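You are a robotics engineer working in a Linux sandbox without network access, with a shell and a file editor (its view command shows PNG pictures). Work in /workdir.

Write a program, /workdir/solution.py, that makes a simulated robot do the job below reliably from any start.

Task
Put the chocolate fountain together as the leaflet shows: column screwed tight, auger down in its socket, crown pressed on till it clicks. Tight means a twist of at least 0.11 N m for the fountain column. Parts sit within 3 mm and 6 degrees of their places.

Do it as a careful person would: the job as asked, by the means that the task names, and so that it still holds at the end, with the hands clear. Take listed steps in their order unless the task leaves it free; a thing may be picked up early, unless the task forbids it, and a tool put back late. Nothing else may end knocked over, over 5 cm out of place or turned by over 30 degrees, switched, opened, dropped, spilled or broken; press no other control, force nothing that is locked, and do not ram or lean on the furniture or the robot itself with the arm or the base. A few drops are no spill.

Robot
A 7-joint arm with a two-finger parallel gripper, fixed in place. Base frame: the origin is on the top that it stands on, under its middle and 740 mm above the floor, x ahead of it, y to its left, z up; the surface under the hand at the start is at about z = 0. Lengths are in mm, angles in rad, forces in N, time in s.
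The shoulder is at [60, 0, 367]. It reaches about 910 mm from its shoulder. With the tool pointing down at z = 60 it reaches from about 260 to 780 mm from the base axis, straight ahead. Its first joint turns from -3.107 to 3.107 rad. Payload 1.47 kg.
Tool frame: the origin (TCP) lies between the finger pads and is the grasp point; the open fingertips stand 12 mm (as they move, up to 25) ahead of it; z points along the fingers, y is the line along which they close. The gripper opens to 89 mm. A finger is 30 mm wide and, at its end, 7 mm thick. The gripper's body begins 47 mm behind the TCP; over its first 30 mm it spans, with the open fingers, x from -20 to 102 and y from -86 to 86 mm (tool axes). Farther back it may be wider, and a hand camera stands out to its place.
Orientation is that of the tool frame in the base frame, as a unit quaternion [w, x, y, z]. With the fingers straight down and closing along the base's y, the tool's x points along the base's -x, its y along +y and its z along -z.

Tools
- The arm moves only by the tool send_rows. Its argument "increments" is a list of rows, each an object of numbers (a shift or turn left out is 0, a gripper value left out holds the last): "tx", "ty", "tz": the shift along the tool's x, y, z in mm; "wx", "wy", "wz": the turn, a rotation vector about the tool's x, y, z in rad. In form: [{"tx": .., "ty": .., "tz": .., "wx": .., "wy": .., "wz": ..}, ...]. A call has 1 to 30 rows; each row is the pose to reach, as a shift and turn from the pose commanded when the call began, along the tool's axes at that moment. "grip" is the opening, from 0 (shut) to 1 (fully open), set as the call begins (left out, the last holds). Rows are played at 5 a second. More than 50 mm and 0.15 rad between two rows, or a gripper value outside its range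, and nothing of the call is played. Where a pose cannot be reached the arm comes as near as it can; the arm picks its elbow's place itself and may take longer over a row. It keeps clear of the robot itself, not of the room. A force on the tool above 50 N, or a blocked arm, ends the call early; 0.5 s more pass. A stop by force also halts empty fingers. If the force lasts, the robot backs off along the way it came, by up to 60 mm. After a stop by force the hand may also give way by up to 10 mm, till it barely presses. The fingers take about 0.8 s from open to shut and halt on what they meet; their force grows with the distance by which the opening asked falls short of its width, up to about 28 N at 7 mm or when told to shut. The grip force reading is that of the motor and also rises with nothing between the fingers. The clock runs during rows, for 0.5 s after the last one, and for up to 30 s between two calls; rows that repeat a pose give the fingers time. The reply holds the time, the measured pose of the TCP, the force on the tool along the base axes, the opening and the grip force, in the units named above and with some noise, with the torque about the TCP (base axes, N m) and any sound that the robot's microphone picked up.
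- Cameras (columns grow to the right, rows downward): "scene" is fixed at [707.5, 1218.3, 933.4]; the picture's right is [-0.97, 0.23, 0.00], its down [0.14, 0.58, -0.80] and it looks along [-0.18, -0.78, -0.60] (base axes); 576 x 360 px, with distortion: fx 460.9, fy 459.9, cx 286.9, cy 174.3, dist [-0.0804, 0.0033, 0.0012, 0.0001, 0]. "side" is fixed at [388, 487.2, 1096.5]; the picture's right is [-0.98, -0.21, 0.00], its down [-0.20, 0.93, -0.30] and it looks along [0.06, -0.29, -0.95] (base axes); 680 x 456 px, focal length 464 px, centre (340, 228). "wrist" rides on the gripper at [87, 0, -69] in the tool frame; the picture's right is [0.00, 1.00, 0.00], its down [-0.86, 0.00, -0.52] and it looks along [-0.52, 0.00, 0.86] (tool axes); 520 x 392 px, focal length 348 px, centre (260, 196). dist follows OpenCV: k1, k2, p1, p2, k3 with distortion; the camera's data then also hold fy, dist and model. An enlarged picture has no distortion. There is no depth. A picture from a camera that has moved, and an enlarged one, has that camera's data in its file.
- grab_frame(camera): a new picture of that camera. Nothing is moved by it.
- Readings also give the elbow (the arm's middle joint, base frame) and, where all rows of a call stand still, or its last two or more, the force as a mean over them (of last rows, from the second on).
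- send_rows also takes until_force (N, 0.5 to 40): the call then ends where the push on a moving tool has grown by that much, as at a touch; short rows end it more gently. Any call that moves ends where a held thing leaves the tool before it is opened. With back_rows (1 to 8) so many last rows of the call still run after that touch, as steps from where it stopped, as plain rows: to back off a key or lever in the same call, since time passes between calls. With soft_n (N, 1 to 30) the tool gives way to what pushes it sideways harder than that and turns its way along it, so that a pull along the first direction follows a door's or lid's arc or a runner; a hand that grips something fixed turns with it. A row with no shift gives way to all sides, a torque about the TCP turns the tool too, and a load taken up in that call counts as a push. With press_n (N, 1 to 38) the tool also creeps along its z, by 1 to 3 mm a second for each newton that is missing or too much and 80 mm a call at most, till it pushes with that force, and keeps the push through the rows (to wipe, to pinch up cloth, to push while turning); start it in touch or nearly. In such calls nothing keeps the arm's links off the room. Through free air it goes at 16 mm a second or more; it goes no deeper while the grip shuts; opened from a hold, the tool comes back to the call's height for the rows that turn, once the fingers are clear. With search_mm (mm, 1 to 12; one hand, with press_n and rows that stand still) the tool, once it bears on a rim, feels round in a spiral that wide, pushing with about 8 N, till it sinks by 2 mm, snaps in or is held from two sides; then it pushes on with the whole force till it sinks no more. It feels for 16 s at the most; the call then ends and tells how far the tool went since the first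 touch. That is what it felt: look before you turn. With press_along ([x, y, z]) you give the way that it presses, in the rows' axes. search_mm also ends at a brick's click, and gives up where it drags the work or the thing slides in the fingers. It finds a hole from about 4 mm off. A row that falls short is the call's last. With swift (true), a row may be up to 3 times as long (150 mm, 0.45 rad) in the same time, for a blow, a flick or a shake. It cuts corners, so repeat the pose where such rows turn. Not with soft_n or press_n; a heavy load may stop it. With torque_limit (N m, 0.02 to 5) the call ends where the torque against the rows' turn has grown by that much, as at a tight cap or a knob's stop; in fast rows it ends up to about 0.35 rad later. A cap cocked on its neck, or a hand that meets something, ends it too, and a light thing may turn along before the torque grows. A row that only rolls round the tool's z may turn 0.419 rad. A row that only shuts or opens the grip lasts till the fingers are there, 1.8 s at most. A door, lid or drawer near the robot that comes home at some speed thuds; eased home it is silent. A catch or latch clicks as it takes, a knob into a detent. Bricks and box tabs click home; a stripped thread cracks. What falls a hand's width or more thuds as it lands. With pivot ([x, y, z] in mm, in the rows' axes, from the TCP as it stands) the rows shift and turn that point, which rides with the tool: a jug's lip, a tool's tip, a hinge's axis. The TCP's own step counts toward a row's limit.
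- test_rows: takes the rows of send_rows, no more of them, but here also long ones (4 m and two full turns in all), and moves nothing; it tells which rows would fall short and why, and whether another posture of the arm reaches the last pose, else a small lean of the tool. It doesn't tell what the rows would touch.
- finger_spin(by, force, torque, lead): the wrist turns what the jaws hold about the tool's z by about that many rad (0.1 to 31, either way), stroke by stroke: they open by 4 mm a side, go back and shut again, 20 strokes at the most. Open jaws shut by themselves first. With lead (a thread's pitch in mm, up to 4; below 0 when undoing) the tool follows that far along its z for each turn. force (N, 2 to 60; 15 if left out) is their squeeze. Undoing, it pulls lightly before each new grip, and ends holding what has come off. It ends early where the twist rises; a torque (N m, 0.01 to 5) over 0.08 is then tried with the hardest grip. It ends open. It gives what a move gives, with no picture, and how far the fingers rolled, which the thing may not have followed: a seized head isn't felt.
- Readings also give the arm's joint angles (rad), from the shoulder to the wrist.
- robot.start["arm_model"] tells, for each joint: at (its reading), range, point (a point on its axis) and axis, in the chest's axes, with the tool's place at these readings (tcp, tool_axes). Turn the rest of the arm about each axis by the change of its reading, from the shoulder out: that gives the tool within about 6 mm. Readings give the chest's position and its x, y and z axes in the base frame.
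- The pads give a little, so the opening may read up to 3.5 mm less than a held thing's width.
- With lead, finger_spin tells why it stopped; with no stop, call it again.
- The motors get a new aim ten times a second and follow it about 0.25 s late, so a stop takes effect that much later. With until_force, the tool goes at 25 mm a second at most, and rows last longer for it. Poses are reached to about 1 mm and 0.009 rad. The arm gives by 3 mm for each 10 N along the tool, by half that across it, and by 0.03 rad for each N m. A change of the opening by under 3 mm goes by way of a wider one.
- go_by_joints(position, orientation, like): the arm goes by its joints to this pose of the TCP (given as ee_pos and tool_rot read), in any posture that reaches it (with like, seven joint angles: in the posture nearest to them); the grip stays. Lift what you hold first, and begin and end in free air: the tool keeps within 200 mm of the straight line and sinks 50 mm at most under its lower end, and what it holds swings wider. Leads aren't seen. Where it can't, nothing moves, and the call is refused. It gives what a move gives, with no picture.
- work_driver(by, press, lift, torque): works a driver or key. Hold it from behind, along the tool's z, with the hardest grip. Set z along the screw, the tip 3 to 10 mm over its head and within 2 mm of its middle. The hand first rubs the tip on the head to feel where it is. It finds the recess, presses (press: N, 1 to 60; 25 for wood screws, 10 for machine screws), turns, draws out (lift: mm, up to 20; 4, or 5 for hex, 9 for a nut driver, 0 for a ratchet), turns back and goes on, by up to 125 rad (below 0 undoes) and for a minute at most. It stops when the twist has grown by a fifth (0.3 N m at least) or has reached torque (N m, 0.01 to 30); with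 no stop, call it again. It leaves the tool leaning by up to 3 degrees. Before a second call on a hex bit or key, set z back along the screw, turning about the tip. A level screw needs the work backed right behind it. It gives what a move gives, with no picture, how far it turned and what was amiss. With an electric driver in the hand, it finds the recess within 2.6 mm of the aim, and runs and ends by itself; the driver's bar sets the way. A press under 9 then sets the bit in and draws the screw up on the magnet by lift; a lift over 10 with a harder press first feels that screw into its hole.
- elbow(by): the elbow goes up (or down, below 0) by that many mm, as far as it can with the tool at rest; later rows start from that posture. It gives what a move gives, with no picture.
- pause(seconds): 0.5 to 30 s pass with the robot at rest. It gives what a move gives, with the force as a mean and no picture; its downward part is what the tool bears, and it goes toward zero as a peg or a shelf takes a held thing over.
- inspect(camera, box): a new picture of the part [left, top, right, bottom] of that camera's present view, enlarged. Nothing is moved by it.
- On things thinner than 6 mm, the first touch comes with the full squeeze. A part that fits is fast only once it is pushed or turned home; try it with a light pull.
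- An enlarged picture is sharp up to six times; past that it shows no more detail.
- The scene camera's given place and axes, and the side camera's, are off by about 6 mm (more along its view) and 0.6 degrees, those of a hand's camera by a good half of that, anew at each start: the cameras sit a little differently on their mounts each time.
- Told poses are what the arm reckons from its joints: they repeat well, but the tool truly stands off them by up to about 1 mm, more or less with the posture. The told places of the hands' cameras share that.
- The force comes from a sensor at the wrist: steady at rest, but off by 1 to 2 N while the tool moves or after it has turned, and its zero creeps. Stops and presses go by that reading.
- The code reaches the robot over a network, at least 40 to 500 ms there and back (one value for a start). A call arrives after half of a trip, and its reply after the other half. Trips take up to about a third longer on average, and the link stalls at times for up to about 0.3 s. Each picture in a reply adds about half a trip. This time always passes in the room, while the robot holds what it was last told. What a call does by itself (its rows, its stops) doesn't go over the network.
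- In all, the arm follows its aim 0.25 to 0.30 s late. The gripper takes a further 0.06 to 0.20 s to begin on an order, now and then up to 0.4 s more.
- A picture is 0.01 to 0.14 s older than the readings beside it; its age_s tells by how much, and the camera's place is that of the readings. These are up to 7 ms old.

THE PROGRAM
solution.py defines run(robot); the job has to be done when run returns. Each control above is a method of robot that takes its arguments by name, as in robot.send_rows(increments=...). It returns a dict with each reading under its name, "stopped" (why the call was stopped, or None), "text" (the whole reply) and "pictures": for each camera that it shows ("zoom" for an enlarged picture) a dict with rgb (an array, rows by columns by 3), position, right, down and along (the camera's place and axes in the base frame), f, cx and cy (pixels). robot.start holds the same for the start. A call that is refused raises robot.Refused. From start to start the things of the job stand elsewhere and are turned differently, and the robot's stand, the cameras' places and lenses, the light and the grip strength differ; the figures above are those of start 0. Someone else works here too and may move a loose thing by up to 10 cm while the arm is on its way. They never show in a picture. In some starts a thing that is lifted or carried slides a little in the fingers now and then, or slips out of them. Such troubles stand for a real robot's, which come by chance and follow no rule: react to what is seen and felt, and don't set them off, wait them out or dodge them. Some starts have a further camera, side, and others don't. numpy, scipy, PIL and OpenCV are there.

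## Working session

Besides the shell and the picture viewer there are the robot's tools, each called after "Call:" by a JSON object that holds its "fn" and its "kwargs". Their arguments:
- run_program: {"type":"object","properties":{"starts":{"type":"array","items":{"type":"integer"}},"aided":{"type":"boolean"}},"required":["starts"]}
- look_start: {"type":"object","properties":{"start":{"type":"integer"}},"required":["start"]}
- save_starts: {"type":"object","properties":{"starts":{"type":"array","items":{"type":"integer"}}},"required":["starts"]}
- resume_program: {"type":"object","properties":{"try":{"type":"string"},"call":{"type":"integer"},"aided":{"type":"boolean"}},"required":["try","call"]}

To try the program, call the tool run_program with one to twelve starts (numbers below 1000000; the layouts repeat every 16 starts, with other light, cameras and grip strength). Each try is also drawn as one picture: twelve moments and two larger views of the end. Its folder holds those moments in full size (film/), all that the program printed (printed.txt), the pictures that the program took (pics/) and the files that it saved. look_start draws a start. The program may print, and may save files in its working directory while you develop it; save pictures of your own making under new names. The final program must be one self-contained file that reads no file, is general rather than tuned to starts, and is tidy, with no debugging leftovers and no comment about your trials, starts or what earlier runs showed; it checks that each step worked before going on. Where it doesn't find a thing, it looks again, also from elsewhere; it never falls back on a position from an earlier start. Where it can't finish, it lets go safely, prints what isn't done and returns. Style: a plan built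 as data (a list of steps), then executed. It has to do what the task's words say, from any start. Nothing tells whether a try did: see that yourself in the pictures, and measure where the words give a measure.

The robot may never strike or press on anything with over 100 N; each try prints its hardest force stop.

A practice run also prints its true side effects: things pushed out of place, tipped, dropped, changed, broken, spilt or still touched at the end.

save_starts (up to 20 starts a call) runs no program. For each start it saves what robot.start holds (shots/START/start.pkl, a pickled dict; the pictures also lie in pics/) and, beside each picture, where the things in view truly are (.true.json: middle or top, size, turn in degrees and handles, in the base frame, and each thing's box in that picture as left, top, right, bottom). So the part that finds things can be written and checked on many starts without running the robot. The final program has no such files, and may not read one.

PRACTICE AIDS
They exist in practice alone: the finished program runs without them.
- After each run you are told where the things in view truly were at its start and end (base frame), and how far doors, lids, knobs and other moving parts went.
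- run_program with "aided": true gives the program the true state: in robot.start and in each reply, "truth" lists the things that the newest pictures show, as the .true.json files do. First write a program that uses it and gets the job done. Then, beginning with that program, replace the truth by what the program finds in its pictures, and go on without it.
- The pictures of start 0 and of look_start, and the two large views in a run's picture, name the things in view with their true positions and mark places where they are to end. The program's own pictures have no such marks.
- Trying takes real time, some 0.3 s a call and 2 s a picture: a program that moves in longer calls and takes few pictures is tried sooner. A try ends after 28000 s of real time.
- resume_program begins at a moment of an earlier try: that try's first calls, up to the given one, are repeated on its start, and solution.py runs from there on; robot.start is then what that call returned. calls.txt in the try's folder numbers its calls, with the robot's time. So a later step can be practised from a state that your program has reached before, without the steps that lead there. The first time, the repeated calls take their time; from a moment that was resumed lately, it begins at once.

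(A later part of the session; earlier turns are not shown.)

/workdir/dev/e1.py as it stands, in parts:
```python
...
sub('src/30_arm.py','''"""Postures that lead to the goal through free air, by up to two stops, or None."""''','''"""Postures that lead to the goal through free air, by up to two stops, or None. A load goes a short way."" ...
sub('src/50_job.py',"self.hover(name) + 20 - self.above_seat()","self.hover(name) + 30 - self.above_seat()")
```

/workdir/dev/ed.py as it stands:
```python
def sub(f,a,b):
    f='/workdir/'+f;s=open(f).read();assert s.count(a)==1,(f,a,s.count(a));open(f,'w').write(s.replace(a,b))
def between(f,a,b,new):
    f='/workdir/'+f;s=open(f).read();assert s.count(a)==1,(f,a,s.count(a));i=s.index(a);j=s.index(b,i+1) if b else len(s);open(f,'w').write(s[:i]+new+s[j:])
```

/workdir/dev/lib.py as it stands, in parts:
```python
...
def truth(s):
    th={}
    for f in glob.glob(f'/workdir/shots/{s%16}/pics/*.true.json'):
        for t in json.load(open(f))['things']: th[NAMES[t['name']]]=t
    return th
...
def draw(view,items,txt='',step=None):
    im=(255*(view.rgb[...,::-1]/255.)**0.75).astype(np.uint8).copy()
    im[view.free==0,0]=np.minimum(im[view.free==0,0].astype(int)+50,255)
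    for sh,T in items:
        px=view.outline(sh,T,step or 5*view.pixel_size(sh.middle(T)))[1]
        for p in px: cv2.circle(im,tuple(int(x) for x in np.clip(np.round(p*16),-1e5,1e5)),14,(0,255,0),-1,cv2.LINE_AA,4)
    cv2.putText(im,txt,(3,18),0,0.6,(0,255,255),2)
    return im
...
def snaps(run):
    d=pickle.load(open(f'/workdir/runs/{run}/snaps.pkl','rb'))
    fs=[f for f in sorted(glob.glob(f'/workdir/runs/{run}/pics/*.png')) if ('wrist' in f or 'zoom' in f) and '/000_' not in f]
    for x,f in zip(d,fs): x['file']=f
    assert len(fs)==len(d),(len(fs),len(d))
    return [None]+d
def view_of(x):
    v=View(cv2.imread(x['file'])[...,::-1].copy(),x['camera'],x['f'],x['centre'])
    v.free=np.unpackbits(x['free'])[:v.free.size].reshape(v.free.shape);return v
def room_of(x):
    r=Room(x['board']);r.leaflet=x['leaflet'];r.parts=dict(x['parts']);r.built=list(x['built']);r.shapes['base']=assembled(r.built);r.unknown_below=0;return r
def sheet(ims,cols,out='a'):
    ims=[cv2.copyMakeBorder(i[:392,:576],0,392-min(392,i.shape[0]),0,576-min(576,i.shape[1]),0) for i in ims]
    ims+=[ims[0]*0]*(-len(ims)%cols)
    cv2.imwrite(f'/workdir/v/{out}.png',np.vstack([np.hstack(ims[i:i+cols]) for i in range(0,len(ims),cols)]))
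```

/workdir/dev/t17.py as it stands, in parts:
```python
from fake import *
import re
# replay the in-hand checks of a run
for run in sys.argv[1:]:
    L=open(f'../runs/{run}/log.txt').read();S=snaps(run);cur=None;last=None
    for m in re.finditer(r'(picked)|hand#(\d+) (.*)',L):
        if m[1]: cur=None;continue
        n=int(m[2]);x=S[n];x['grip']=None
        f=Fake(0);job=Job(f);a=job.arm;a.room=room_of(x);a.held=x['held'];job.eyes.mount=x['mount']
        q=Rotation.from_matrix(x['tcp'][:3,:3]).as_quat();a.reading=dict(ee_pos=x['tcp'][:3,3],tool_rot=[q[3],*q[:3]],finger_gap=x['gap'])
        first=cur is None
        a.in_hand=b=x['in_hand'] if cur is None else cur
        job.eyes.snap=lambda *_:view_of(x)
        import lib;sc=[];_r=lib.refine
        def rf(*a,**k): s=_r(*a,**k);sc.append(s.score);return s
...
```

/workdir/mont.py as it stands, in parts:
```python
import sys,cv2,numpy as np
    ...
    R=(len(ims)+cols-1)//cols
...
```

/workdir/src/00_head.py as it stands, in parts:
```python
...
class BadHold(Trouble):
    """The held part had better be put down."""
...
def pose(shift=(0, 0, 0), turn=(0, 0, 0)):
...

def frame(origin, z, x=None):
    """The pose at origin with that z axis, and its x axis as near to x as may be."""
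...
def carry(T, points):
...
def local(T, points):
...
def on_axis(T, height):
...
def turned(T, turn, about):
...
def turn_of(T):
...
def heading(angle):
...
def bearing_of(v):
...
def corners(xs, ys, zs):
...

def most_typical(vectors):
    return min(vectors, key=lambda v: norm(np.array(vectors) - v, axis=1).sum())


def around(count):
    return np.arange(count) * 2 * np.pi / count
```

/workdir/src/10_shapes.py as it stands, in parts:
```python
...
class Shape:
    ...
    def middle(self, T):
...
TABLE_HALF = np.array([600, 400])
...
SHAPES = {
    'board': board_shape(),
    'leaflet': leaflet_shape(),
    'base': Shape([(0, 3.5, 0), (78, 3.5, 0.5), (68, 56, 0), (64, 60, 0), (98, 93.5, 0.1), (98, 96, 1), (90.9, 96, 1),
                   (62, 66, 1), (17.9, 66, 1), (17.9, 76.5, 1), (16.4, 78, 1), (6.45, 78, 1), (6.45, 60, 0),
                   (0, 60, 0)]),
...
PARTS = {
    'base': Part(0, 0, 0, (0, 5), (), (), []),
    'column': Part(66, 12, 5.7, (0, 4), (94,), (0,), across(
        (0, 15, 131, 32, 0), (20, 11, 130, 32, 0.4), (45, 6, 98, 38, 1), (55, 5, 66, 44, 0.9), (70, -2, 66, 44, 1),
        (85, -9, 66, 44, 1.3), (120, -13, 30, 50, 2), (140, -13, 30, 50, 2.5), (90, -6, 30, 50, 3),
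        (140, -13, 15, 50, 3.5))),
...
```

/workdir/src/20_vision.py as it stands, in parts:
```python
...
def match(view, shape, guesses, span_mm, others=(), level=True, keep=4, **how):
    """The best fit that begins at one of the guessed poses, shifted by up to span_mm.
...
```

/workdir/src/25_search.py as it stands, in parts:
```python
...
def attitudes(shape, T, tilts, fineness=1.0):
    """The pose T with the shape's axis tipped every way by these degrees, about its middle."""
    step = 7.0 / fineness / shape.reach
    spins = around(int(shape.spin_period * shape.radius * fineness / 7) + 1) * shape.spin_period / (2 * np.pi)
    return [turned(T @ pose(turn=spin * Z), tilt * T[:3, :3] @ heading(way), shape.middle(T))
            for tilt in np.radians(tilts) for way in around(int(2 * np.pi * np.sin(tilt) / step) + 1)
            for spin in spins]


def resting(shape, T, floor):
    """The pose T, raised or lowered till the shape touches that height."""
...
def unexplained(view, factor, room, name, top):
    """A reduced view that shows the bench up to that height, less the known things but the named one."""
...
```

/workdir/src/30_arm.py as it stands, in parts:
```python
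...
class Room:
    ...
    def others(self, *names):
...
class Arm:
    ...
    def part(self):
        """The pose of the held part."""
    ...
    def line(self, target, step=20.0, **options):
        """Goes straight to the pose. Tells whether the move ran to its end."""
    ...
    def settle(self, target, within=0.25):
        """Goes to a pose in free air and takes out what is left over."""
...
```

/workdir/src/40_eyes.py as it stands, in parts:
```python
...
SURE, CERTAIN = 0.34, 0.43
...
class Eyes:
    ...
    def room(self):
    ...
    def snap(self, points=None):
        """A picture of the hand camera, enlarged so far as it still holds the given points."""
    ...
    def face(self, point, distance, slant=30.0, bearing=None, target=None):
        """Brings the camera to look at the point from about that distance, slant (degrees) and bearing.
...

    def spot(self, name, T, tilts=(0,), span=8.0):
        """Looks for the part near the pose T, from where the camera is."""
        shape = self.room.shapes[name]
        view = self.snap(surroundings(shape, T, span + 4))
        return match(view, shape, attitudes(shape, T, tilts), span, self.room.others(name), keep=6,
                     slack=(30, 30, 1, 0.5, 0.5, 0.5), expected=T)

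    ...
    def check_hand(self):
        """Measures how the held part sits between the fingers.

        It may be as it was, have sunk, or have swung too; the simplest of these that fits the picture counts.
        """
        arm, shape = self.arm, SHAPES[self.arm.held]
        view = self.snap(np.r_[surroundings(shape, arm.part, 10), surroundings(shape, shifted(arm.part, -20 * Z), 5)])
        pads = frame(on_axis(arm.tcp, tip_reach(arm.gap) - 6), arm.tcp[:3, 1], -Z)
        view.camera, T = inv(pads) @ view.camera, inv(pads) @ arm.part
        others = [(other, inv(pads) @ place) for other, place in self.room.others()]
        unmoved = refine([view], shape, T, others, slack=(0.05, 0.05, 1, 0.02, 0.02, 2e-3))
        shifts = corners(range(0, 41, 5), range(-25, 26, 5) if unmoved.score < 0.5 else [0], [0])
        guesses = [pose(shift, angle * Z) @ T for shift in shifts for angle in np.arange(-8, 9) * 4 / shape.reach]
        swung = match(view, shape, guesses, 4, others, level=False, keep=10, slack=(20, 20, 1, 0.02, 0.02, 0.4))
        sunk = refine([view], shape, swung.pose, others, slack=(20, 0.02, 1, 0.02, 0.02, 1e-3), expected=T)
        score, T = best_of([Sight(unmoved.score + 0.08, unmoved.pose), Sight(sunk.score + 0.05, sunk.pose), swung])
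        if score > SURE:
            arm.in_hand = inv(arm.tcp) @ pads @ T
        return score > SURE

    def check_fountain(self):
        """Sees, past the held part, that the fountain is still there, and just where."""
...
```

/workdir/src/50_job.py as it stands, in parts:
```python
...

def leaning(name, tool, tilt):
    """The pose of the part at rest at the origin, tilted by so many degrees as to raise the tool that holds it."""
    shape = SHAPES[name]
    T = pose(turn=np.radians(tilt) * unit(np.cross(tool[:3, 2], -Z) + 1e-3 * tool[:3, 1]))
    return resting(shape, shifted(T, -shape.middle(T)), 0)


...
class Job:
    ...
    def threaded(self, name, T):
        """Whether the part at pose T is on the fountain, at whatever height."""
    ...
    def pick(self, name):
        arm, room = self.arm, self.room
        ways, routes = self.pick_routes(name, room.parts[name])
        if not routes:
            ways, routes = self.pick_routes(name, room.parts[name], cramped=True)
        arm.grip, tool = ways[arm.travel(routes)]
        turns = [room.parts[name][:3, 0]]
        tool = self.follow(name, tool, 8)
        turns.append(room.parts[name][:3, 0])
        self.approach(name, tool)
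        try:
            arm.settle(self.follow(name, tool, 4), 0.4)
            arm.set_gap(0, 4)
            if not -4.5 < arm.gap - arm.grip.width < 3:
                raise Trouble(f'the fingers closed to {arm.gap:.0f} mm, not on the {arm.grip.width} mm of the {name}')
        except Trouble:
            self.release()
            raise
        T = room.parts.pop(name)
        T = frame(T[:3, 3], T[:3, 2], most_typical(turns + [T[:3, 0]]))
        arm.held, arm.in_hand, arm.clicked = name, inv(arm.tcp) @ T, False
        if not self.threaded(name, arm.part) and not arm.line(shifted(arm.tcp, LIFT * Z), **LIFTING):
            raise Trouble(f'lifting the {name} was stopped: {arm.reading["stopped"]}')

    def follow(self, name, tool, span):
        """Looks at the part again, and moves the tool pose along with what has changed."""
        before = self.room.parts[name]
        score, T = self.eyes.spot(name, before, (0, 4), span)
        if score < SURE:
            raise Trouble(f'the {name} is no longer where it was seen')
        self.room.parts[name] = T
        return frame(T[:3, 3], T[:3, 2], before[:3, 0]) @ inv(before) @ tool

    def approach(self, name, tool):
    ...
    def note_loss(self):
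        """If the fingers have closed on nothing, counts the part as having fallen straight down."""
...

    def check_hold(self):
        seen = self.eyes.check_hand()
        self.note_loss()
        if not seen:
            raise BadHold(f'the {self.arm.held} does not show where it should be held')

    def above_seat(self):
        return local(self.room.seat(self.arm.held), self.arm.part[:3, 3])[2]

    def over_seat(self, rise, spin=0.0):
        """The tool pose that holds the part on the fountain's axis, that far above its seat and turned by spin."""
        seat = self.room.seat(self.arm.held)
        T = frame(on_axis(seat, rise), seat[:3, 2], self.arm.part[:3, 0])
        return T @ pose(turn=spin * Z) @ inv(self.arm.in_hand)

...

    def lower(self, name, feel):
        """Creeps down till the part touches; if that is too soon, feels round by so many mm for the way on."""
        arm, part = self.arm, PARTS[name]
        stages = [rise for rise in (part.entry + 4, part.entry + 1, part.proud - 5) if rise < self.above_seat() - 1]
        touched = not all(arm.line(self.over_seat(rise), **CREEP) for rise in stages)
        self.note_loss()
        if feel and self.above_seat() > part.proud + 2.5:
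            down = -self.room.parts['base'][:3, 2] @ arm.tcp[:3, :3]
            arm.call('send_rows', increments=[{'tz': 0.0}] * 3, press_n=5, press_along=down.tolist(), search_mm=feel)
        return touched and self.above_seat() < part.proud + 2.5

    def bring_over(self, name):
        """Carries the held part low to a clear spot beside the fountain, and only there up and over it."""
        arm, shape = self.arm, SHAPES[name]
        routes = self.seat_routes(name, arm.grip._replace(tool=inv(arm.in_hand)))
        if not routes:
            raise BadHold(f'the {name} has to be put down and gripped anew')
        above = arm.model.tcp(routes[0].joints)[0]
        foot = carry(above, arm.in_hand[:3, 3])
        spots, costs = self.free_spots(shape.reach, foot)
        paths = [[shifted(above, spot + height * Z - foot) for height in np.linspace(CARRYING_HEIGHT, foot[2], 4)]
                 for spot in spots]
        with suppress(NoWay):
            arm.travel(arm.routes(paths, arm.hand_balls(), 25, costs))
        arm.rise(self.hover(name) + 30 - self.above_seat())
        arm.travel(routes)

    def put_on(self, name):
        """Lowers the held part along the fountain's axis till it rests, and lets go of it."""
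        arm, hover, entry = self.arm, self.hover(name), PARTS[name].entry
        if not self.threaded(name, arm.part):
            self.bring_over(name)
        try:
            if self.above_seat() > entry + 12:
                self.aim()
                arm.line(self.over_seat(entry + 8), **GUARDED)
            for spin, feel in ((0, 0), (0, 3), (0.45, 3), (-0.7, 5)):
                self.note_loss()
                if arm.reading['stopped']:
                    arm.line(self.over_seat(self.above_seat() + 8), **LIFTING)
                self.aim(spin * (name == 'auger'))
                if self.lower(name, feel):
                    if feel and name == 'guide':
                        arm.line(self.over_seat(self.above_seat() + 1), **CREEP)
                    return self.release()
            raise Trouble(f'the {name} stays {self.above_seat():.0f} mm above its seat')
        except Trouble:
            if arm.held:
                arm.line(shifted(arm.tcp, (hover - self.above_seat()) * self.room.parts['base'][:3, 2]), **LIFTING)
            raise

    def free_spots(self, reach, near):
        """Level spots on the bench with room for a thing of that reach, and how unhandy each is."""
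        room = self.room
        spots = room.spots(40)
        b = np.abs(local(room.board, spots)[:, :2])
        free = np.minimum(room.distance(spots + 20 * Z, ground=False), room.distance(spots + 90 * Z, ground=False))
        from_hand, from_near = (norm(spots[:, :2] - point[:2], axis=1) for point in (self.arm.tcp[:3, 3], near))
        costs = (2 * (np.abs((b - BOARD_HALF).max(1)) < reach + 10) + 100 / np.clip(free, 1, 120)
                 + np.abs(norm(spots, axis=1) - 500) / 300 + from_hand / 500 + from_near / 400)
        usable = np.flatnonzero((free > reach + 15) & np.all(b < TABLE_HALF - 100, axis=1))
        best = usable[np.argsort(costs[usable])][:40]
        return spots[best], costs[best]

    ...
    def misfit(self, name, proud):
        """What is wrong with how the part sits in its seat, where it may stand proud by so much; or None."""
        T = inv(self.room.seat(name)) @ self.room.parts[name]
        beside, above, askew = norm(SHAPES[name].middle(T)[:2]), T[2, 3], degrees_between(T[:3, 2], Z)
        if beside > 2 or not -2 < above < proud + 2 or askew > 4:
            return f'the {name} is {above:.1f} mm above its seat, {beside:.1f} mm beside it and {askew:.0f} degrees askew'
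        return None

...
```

View /workdir/v/a.png

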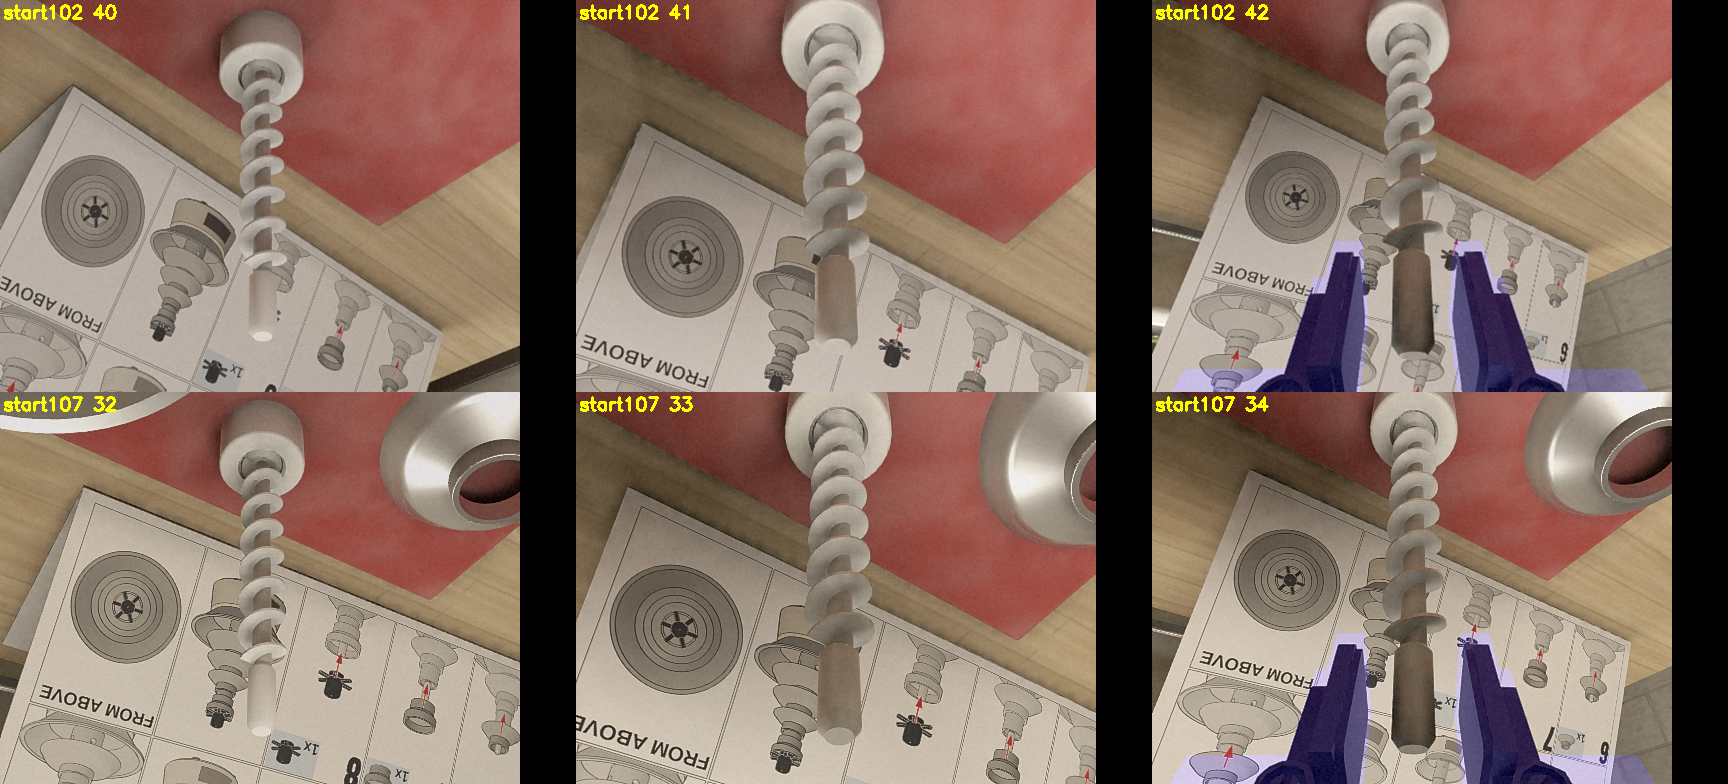

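```bash
cd /workdir/dev && cat > e.py <<'EOF'
from ed import *
sub('src/40_eyes.py','''    def spot(self''','''    def read_flight_end(self):
        """Tells by a close look at the upper end of its flight how the auger, and with it its foot, is turned."""
        shape, T = SHAPES['auger'], self.room.parts['auger']
        self.face(on_axis(T, 170), 230, 40, bearing_of(-T[:3, 1]))
        view = self.snap(carry(T, corners((-16, 16), (-16, 16), (130, 205))))
        guesses = [T @ pose(turn=spin * Z) for spin in np.linspace(-0.6, 0.6, 9)]
        score, close = match(view, shape, guesses, 3, keep=9, slack=(3, 3, 1, 0.01, 0.01, 0.5))
        if score > SURE:
            self.room.parts['auger'] = frame(T[:3, 3], T[:3, 2], close[:3, 0])

    def spot(self''')
sub('src/40_eyes.py','''        if score > SURE:
            arm.in_hand =''','''        if arm.held == 'guide':
            spun = match(view, shape, attitudes(shape, T, (0,), 3), 3, others, False, slack=(1, 3, 1, 0.3, 0.02, 0.02))
            score, T = spun if spun.score > score else (score, T)
        if score > SURE:
            arm.in_hand =''')
between('src/00_head.py','def most_typical','def around','')
sub('src/50_job.py','''        turns = [room.parts[name][:3, 0]]
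        tool = self.follow(name, tool, 8)
        turns.append(room.parts[name][:3, 0])
''','''        tool = self.follow(name, tool, 8)
''')
sub('src/50_job.py','''        T = room.parts.pop(name)
        T = frame(T[:3, 3], T[:3, 2], most_typical(turns + [T[:3, 0]]))
        arm.held, arm.in_hand, arm.clicked = name, inv(arm.tcp) @ T, False
''','''        arm.held, arm.in_hand, arm.clicked = name, inv(arm.tcp) @ room.parts.pop(name), False
''')
sub('src/50_job.py','''        self.room.parts[name] = T
        return frame(T[:3, 3], T[:3, 2], before[:3, 0]) @ inv(before) @ tool
''','''        unspun = frame(T[:3, 3], T[:3, 2], before[:3, 0])
        self.room.parts[name] = T if name == 'guide' else unspun
        return unspun @ inv(before) @ tool
''')
between('src/50_job.py','    def over_seat','    def lower','''    def over_seat(self, rise):
        """The tool pose that holds the part in line with the fountain, that far above its seat."""
        name, seat = self.arm.held, self.room.seat(self.arm.held)
        T = frame(on_axis(seat, rise), seat[:3, 2], self.arm.part[:3, 0])
        return T @ pose(turn=-SHAPES[name].spin_off(inv(seat) @ T) * Z) @ inv(self.arm.in_hand)

    def aim(self):
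        """Looks at the fountain and the held part, and brings them into line."""
        if not self.eyes.check_fountain():
            raise BadHold('the fountain is no longer where it was seen')
        self.check_hold()
        self.arm.settle(self.over_seat(self.above_seat()))

'''.replace("SHAPES[name].spin_off(inv(seat) @ T)","out_of_line(name, inv(seat) @ T)"))
sub('src/50_job.py','''def leaning(''','''def out_of_line(name, T):
    """By how much a six-sided part at pose T in its seat's frame is turned from where it should be."""
    return ((bearing_of(T[:3, 0]) + np.pi / 6) % (np.pi / 3) - np.pi / 6) * bool(SHAPES[name].spin_period)


def leaning(''')
sub('src/50_job.py','''            for spin, feel in ((0, 0), (0, 3), (0.45, 3), (-0.7, 5)):''','''            for spin, feel in ((0, 0), (0, 3), (0.25, 3), (-0.5, 3), (0.77, 5)):''')
sub('src/50_job.py','''                self.aim(spin * (name == 'auger'))
''','''                self.aim()
''')
EOF
python3 e.py; python3 t17.py 028_start102 028_start107 028_start101 028_start119 028_start122 028_start124 | grep -E 'guide|auger'; grep -h -A30 "lower the auger" ../runs/028_start101/log.txt | cut -c1-220 | head -40
```

```text
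start102 43 auger True [0.52 0.37 0.52] [0.12 0.56 0.33] [ 0.  0. -0.]
start102 45 auger True [0.46 0.46 0.45] [0.03 0.   0.01] [-0.2  0.1  0. ]
start102 47 auger True [0.47 0.47 0.45] [0.02 0.11 0.  ] [-0.   0.1  0.2]
start102 126 guide True [0.65 0.63 0.32] [ 0.09 -0.16  0.26] [ 0.3  0.  -0.4]
start102 128 guide True [0.66 0.44 0.27] [-0.91  0.11  0.47] [-2.8  0.2 -6.9]
start102 130 guide True [0.62 0.62 0.19] [ 0.   -0.01  0.  ] [ 0.  -0.   0.1]
start107 35 auger True [0.53 0.18 0.52] [-0.01 -0.13 -0.02] [-0.   0.1  0.1]
start107 105 guide True [0.69 0.69 0.37] [-0.06  0.2  -0.04] [-0.   0.  -0.6]
start107 107 guide True [0.57 0.6  0.21] [-0.05  0.07 -0.03] [-0.1  0.  -0.3]
start107 109 guide True [0.6  0.44 0.41] [-0.02 -0.04 -0.01] [0.1 0.  0.1]
start101 35 auger True [0.46 0.15 0.42] [0.06 0.2  0.02] [-0.3  0.  -0.7]
start101 37 auger True [0.42 0.31 0.42] [0.02 0.34 0.01] [-0.2 -0.  -0.3]
start101 39 auger True [0.42 0.23 0.39] [ 0.02 -0.04  0.01] [0.2 0.  0.2]
start101 41 auger True [0.26 0.14 0.17] [0.02 1.45 0.02] [ 0.6 -0.1  3.1]
start101 110 guide True [0.63 0.62 0.63] [-0.   -0.08 -0.4 ] [ 0.1 -0.   0.1]
start101 112 guide True [0.62 0.61 0.36] [-0.    0.01  0.  ] [ 0.  -0.  -0.1]
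start101 114 guide True [0.65 0.47 0.33] [-0.01  0.   -0.  ] [-0.  -0.   0.1]
start119 37 auger True [0.41 0.35 0.16] [-0.02  0.08 -0.01] [ 0.1 -0.  -0.1]
start119 39 auger True [0.41 0.34 0.16] [-0.01 -0.05 -0.01] [ 0.1 -0.  -0.1]
start119 41 auger True [0.46 0.29 0.21] [-0.01 -0.01 -0.01] [ 0.1  0.  -0.2]
start119 102 guide True [0.67 0.67 0.65] [-1.15  1.3   0.84] [ 0.  -0.3  0.1]
start119 104 guide True [0.62 0.62 0.19] [0.   0.02 0.  ] [ 0.1 -0.   0. ]
start119 106 guide True [0.59 0.6  0.4 ] [-0.   -0.01 -0.01] [ 0.3 -0.   0.1]
start122 38 auger True [0.37 0.31 0.17] [0.01 0.3  0.01] [-0.  -0.1 -0.1]
start122 40 auger True [0.38 0.38 0.16] [-0.    0.06  0.  ] [-0.  -0.  -0.1]
start122 42 auger True [0.39 0.34 0.17] [0.   0.01 0.  ] [ 0. -0.  0.]
start122 44 auger True [0.29 0.11 0.13] [ 0.   -0.65  0.  ] [ 0.4 -0.   0. ]
start122 46 auger True [0.37 0.17 0.12] [-0.    0.16  0.  ] [-0. -0.  0.]
start122 107 guide True [0.65 0.64 0.35] [-0.05  0.25 -0.04] [-0.   0.  -0.9]
start122 109 guide True [0.6  0.5  0.43] [-0.03  0.05 -0.03] [-0.1  0.  -0.1]
start124 35 auger True [0.56 0.2  0.56] [-0.02 -0.07 -0.03] [ 0.   0.  -0.2]
start124 72 auger True [0.56 0.56 0.45] [ 0.6  -0.12 -0.21] [0.  0.1 0.2]
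start124 143 guide True [0.66 0.66 0.25] [ 0.94  0.72 -1.57] [-34.4  -5.4 -46. ]
start124 145 guide True [0.62 0.61 0.23] [ 0.02 -0.09  0.02] [ 0.3 -0.   0.4]
start124 147 guide True [0.61 0.62 0.21] [ 0.01 -0.01  0.01] [ 0.  -0.   0.1]
 250.4 == lower the auger into its socket call 120
 254.5   joints off [0.07, 0.0, -0.07, -0.0, -0.01, 0.0, 0.01]
 255.9   joints off [0.14, -0.0, -0.14, 0.0, 0.02, 0.0, -0.01]
 257.1  plate#31 [349.6 279.5   9.7] ax[0. 0.] t0.0 yaw-0
 261.8  spot#32 auger 0.52 [185.5 379.7 110.1] ax[ 0.5 -0.4] t0.7 yaw1 d [ 0.1 -0.2  0. ]
 264.1   joints off [-0.19, -0.0, 0.19, 0.0, 0.0, -0.0, -0.0]
 265.3  spot#33 auger 0.54 [184.6 380.3 110.2] ax[ 0.4 -0.1] t0.4 yaw9 d [-0.9  0.6  0.1]
 276.3  spot#34 auger 0.46 [183.6 380.1 109.6] ax[ 0.1 -0. ] t0.1 yaw15 d [-1.  -0.1 -0.7]
 284.3  picked auger None lean 20 gap 12.5
 285.5  hand#35 True 0.46 0.42 d [ 0.1  0.3 -0. ] [-0.3  0.  -0.7] y-0.4 gap 12.5
 295.4   joints off [0.07, 0.0, -0.07, -0.0, 0.01, 0.0, -0.01]
 301.0   joints off [-0.18, 0.0, 0.2, -0.0, -0.02, 0.0, 0.01]
 302.2  fount#36 True 0.63 d [ 0.7  0.7 -0. ]
 303.8  hand#37 True 0.42 0.42 d [0.  0.5 0. ] [-0.2 -0.  -0.3] y0.1 gap 12.5
 313.2  fount#38 True 0.57 d [ 0.4 -0.2 -0. ]
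 314.7  hand#39 True 0.42 0.39 d [ 0.1 -0.2 -0. ] [0.2 0.  0.2] y-0.1 gap 12.5
 344.7   call 170 send_rows stopped in row 16: TOUCH None [] [353.5, 283.7, 284.2] F [-1.2, -1.2, 0.0] M [0.03, 0.03, 0.0] gap 12.5 
 344.7  lower ('auger', 0) False 13.9
 347.0  fount#40 True 0.61 d [-0.6  0.   0. ]
 348.6  hand#41 True 0.26 0.17 d [-0.2  2.4  0.1] [ 0.6 -0.1  3.1] y2.3 gap 12.5
 356.6   call 179 send_rows stopped in row 8: TOUCH None [] [352.5, 284.0, 283.4] F [-0.6, -1.5, -0.5] M [-0.03, -0.01, 0.01] gap 12.5 
 377.3   call 180 send_rows None None [] [354.5, 283.8, 270.0] F [-6.9, -0.7, 5.3] M [-0.08, 0.22, 0.04] gap 12.5 
 377.3  lower ('auger', 3) True -0.3
 396.4  measure#45 auger True [0.63, 0.64, 0.6, 0.48] 0.5 [ 0.4 -0.2 -0.1] ax[-0.3 -0. ] t0.3 yaw58 base [349.8 280.4   9.5] ax[ 0.1 -0. ] t0.1 yaw-0
 396.4 == put on the large tier call 193
 402.0   joints off [-0.07, -0.0, 0.06, 0.0, 0.03, -0.0, -0.02]
 403.2  spot#46 large tier 0.74 [ 78.2 377.8  26.7] ax[-0.3  0.1] t0.3 yaw-0 d [ 0.7 -1.1  1.1]
 407.7  spot#47 large tier 0.65 [ 78.  378.2  27.1] ax[-0.1 -0.1] t0.2 yaw-0 d [-0.2  0.4  0.4]
 417.2  spot#48 large tier 0.62 [ 77.9 378.2  27.5] ax[ 0.  -0.1] t0.1 yaw-0 d [-0.1 -0.   0.4]
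 422.7   call 208 send_rows stopped in row 9: the held thing left the tool None [] [82.7, 381.5, 97.4] F [0.2, 0.4, 0.3] M [-0.02, 0.01, 0.02] gap 0.0 
 422.7 !! pick lifting the large tier was stopped: stopped in row 9: the held thing left the tool; the commanded pose is now the measured one
```

```bash
cd /workdir/dev && cat > e.py <<'EOF'
from ed import *
sub('src/50_job.py','''                self.aim()
                if self.lower''','''                if name == 'auger':
                    arm.in_hand = arm.in_hand @ pose(turn=spin * Z)
                self.aim()
                if self.lower''')
between('src/50_job.py','    def check_hold','    def above_seat','''    def check_hold(self):
        """Looks at the held part. Deep in its fit it is mostly hidden, and can only have slid along its axis."""
        arm, before = self.arm, self.arm.in_hand
        deep = self.threaded(arm.held, arm.part) and self.above_seat() < PARTS[arm.held].entry - 50
        seen = self.eyes.check_hand()
        self.note_loss()
        if deep:
            arm.in_hand = before @ pose(local(before, arm.in_hand[:3, 3]) * Z)
        elif not seen:
            raise BadHold(f'the {arm.held} does not show where it should be held')

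''')
EOF
python3 e.py;  grep -h -A30 "put on the auger guide" ../runs/028_start107/log.txt | grep -v joints| cut -c1-220 | head -40; python3 -c "
from lib import *
print(truth(107)['base'],truth(107)['guide'])"; grep -v joints ../runs/028_start124/log.txt | sed -n '/lower the auger/,/put on the large/p' | cut -c1-200
```

```text
 710.9 == put on the auger guide call 438
 717.6  plate#101 [ 438.1 -283.2   11.3] ax[-0.  0.] t0.0 yaw178
 722.9  spot#102 guide 0.71 [ 154.  -227.8   26. ] ax[-0.   0.1] t0.1 yaw-1 d [1.5 0.2 1.2]
 727.9  spot#103 guide 0.74 [ 155.2 -228.9   26.8] ax[-0.3  0.4] t0.5 yaw-1 d [ 1.2 -1.1  0.8]
 736.1  spot#104 guide 0.71 [ 155.3 -228.7   26.3] ax[-0.1  0.4] t0.4 yaw-1 d [ 0.   0.2 -0.4]
 743.3  picked guide None lean 20 gap 24.0
 744.4  hand#105 True 0.69 0.68 d [-0.1  0.2 -0. ] [-0.   0.  -0.6] y0.0 gap 24.0
 751.9  fount#106 True 0.48 d [0.3 0.7 0. ]
 753.2  hand#107 True 0.48 0.47 d [-0.   0.1 -0. ] [-0.1  0.  -0.3] y0.1 gap 24.0
 758.8  fount#108 True 0.5 d [0.1 0.1 0. ]
 760.0  hand#109 True 0.46 0.45 d [-0.  -0.1 -0. ] [0.1 0.  0.1] y0.0 gap 24.0
 769.2   call 483 send_rows stopped in row 16: TOUCH None [] [439.5, -285.4, 295.5] F [-0.2, 0.3, 0.8] M [0.01, 0.07, 0.0] gap 23.2 
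 769.2  lower ('guide', 0) True 0.7
 787.5  measure#113 guide True [0.54, 0.55, 0.63, 0.67] 0.63 [ 0.9 -1.1 -0.3] ax[-0.1 -0.2] t0.2 yaw6 base [ 438.5 -283.1   11.3] ax[-0.1  0.1] t0.1 yaw178
 787.5 == take the hand away call 496
{'name': 'fountain base', 'centre': [438.0, -283.0, 58.0], 'size': [196.0, 191.0, 96.0], 'yaw': 179.0, 'tilt': 0, 'foot_top_z': [10.0, 106.0], 'box': [262, 152, 345, 222]} {'name': 'auger guide', 'centre': [154.0, -227.0, 26.0], 'size': [56.0, 51.0, 31.0], 'yaw': 179.0, 'tilt': 0, 'foot_top_z': [10.0, 41.0], 'box': [348, 144, 367, 158]}
 280.1 == lower the auger into its socket call 121
 284.7  plate#31 [ 363.3 -185.5    6.6] ax[0.1 5. ] t5.0 yaw180
 289.7  spot#32 auger 0.56 [ 565.  -379.8  109.8] ax[-0.2  0.5] t0.5 yaw-179 d [ 0.8  0.7 -0.1]
 294.2  spot#33 auger 0.53 [ 565.  -380.7  109.2] ax[-0.1  0.3] t0.3 yaw-173 d [-0.  -0.9 -0.6]
 303.4  spot#34 auger 0.54 [ 565.2 -380.6  109.1] ax[-0.   0.2] t0.2 yaw-179 d [ 0.2  0.2 -0.1]
 312.5  picked auger None lean 20 gap 12.5
 313.9  hand#35 True 0.56 0.56 d [ 0.  -0.3 -0.1] [ 0.   0.  -0.2] y0.3 gap 12.5
 322.9   call 145 send_rows stopped in row 7: the held thing left the tool thud [] [543.7, -27.9, 379.9] F [0.7, 1.8, 0.5] M [-0.27, 0.06, 0.12] gap 0.0 
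 331.1  plate#36 [ 363.3 -185.5    6.6] ax[0.1 5. ] t5.0 yaw180
 336.7  spot#37 auger 0.07 [545.7  -7.7  99.9] ax[0.5 5.9] t5.9 yaw49 d [ 5.8 29.  -0.2]
 342.3  search auger (0, 3) 1 [(0.2, array([570.,  37., 100.])), (0.19, array([576.,  53.,  99.]))] 2s
 342.3  search auger (90,) 1 [(0.14, array([634., -39.,  12.])), (0.12, array([477., -28.,  15.]))] 9s
 383.2  search auger (0, 3) 6 [(0.23, array([  94., -148.,  109.])), (0.1, array([ 468., -573.,  102.]))] 7s
 395.0  spot#45 auger 0.10 [  64.2 -141.   108.5] ax[ 0.8 -2.3] t2.5 yaw58 d [-29.3   6.8  -0.3]
 395.0  search auger (90,) 6 [(0.12, array([553., -11.,  14.])), (0.08, array([ 564., -388.,   23.]))] 76s
 451.3  search auger (0, 3) 6 [(0.19, array([-127., -157.,  102.])), (0.17, array([ -69., -638.,   94.]))] 7s
 451.3  search auger (90,) 6 [(0.2, array([577.,  46.,  13.])), (0.11, array([858., -37.,  11.]))] 85s
 486.3  spot#52 auger 0.26 [583.5  63.2  11.3] ax[-24.  -51.8] t84.8 yaw147 d [ 6.2 17.2 -1.3]
 490.6  plate#53 [ 363.3 -185.5    6.6] ax[0.1 5. ] t5.0 yaw180
 497.4  spot#54 auger 0.11 [541.4 -32.3 100. ] ax[2.8 4.6] t5.4 yaw84 d [ 1.6  4.4 -0. ]
 501.8  search auger (0, 3) 1 [(0.12, array([557., -26., 100.])), (0.12, array([687.,  -4., 101.]))] 2s
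 501.8  search auger (90,) 1 [(0.16, array([441., -44.,  13.])), (0.15, array([432., -47.,  13.]))] 9s
 541.5  search auger (0, 3) 6 [(0.19, array([ 464., -413.,  111.])), (0.15, array([  95., -147.,  107.]))] 6s
 541.5  search auger (90,) 6 [(0.22, array([580.,  53.,  13.])), (0.12, array([ 234., -605.,   10.]))] 70s
 576.4  spot#62 auger 0.34 [582.2  59.4  11.6] ax[-23.4 -52.2] t87.2 yaw156 d [ 2.4  6.4 -1.2]
 604.7  search auger (0, 3) 6 [(0.18, array([ 251., -685.,  101.])), (0.15, array([ -70., -635.,   94.]))] 7s
 604.7  search auger (90,) 6 [(0.31, array([583.,  59.,   8.])), (0.08, array([840., -56.,  12.]))] 81s
 638.6  spot#69 auger 0.56 [583.1  56.8   8. ] ax[21.3 53.2] t90.0 yaw-22 d [ 0.1 -1.9  0.4]
 647.1  spot#70 auger 0.65 [582.4  59.1   9.1] ax[21.2 53.2] t90.9 yaw-23 d [-0.7  2.4  1.1]
 658.9  spot#71 auger 0.65 [582.6  59.7  10.2] ax[21.5 53.1] t90.9 yaw-23 d [0.2 0.5 1.2]
 668.0  picked auger None lean 80 gap 12.0
 669.4  hand#72 True 0.56 0.45 d [ 0.6  0.2 -0.4] [0.  0.1 0.2] y-0.0 gap 12.0
 683.1  fount#73 True 0.0 d [0. 0. 0.]
 685.1  hand#74 True 0.53 0.53 d [ 0.  -0.4  0. ] [-0.5 -0.  -0.2] y-0.5 gap 12.0
 693.9  fount#75 True 0.0 d [0. 0. 0.]
 695.9  hand#76 True 0.49 0.49 d [0. 0. 0.] [-0.1 -0.   0. ] y-0.4 gap 12.0
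 728.2   call 294 send_rows stopped in row 25: TOUCH None [] [367.2, -183.5, 263.0] F [0.5, -0.2, 1.1] M [-0.13, -0.02, 0.07] gap 12.0 
 728.2  lower ('auger', 0) True 0.8
 752.5  measure#80 auger True [0.72, 0.7, 0.64, 0.6] 0.67 [-0.7 -0.6  0. ] ax[-0.  -0.5] t0.5 yaw-122 base [ 363.1 -185.5    6.6] ax[0.2 5. ] t5.0 yaw180
 752.5 == put on the large tier call 308
```

```bash
cd /workdir/dev && cat > t15.py <<'EOF'
from lib import *
ims=[]
for run,ns in (('028_start107',(105,107,109)),('028_start102',(126,128,130))):
    S=snaps(run)
    for n in ns:
        x=S[n];v=view_of(x);T=x['tcp']@x['in_hand'];sh=SHAPES['guide']
        s=match(v,sh,attitudes(sh,T,(0,),3),3,level=False,keep=9,slack=(3,3,3,.1,.1,.3))
        d=inv(x['tcp'])@s.pose
        print(run,n,s.score,sh.middle(d)-sh.middle(x['in_hand']),np.degrees(turn_of(inv(T)@s.pose)))
        ims.append(draw(v,[(sh,T)],str(n)))
sheet(ims,3)
EOF
python3 t15.py
```

```text
028_start107 105 0.6831500633332438 [-0.39  0.23  0.21] [ 0.12 -0.07  0.67]
028_start107 107 0.5141220442174032 [-1.06  0.65  0.3 ] [-1.3  -3.86  1.23]
028_start107 109 0.47274447263143377 [-1.48  0.19 -0.85] [-1.89  0.35  0.65]
028_start102 126 0.6493838615619284 [-0.01 -0.15  0.39] [ 0.43 -0.2   0.33]
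028_start102 128 0.6649211257055281 [-0.95  0.11  0.55] [-0.5   0.09  7.63]
028_start102 130 0.6134185921282416 [-0.78  1.68  0.37] [-1.65  0.94  5.56]
```

View /workdir/v/a.png

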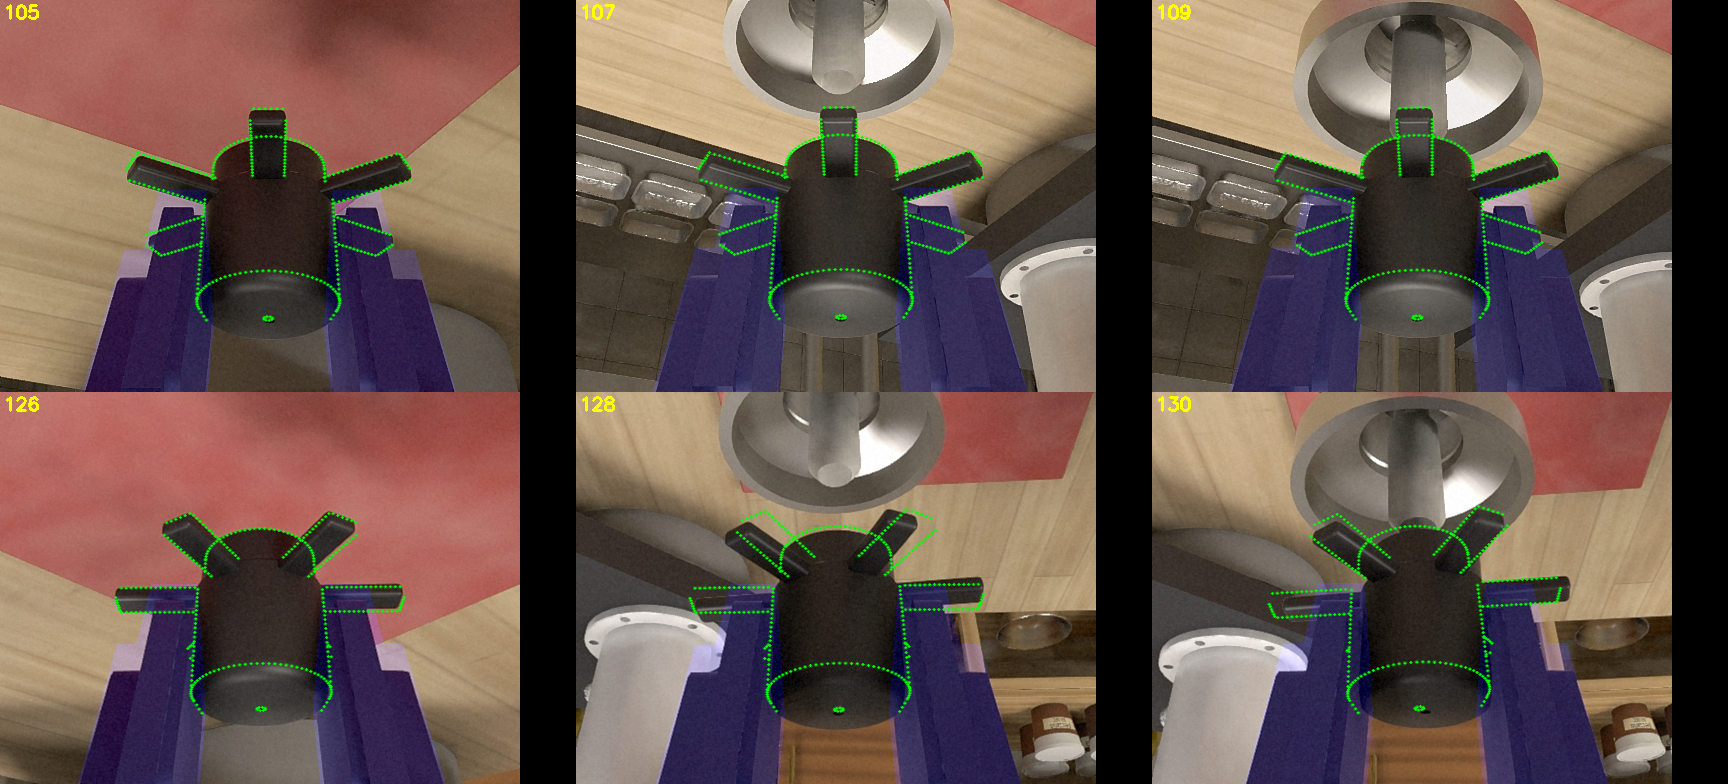

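```bash
cd /workdir/dev && cat > e.py <<'EOF'
from ed import *
sub('src/50_job.py','''        if beside > 2 or not -2 < above < proud + 2 or askew > 4:
            return f'the {name} is {above:.1f} mm above its seat, {beside:.1f} mm beside it and {askew:.0f} degrees askew'
''','''        if name == 'guide':
            askew = np.hypot(askew, np.degrees(out_of_line(name, T)))
        if beside > 2 or not -2 < above < proud + 2 or askew > 4:
            return f'the {name} is {above:.1f} mm above and {beside:.1f} mm beside its seat, {askew:.0f} degrees askew'
''')
sub('src/50_job.py','''                 + np.abs(norm(spots, axis=1) - 500) / 300 + from_hand / 500 + from_near / 400)
        usable = np.flatnonzero((free > reach + 15) & np.all(b < TABLE_HALF - 100, axis=1))
''','''                 + 300 / from_edge + np.abs(norm(spots, axis=1) - 500) / 300 + from_hand / 500 + from_near / 400)
        usable = np.flatnonzero((free > reach + 15) & (from_edge > 100))
''')
sub('src/50_job.py','''        costs = (2 * (np.abs''','''        from_edge = (TABLE_HALF - b).min(1)
        costs = (2 * (np.abs''')
sub('src/50_job.py','self.free_spots(shape.reach, foot)','self.free_spots(max(shape.radius, 45), foot)')
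sub('src/25_search.py','''    """The pose T with the shape's axis tipped every way by these degrees, about its middle."""
''','''    """The pose T with the shape's axis tipped every way by these degrees; a lying rod also end for end."""
''')
sub('src/25_search.py','''    return [turned(T @ pose(turn=spin * Z), tilt * T[:3, :3] @ heading(way), shape.middle(T))
            for tilt in np.radians(tilts) for way in around(int(2 * np.pi * np.sin(tilt) / step) + 1)
            for spin in spins]
''','''    if abs(T[2, 2]) < 0.2 and shape.height > 100:
        tilts = [*tilts, *(180 - tilt for tilt in tilts)]
    return [turned(T @ pose(turn=spin * Z), tilt * T[:3, :3] @ heading(way), shape.middle(T))
            for tilt in np.radians(tilts) for way in around(int(2 * np.pi * np.sin(tilt) / step) + 1)
            for spin in spins]
''')
EOF
python3 e.py; cat > t15.py <<'EOF'
from lib import *
S=snaps('028_start124');sh=SHAPES['auger'];ims=[]
for n in (52,62,69):
    x=S[n];v=view_of(x);r=room_of(x)
    T=resting(sh,frame((577,46,0),(-24,-51.8,0)),0)@pose(-100*Z);t=time.time()
    s=match(v,sh,attitudes(sh,T,(0,3)),20,r.others('auger'),keep=6,slack=(30,30,1,.5,.5,.5),expected=T)
    print(n,s.score,sh.middle(s.pose),s.pose[:3,2],time.time()-t);ims.append(draw(v,[(sh,s.pose)],str(n)))
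for n in (38,39,43,44,46,51): ims.append(draw(unexplained(view_of(S[n]),1,room_of(S[n]),'auger',0),[],str(n)))
sheet(ims,3)
EOF
python3 t15.py
```

```text
52 0.46508931749029025 [583.58  60.06   9.49] [ 0.39  0.92 -0.04] 0.19797396659851074
62 0.4659183052536843 [583.44  60.06   9.93] [ 0.4   0.92 -0.05] 0.19430875778198242
69 0.5501376526687682 [582.96  58.45  11.25] [0.37 0.93 0.02] 0.2025454044342041
```

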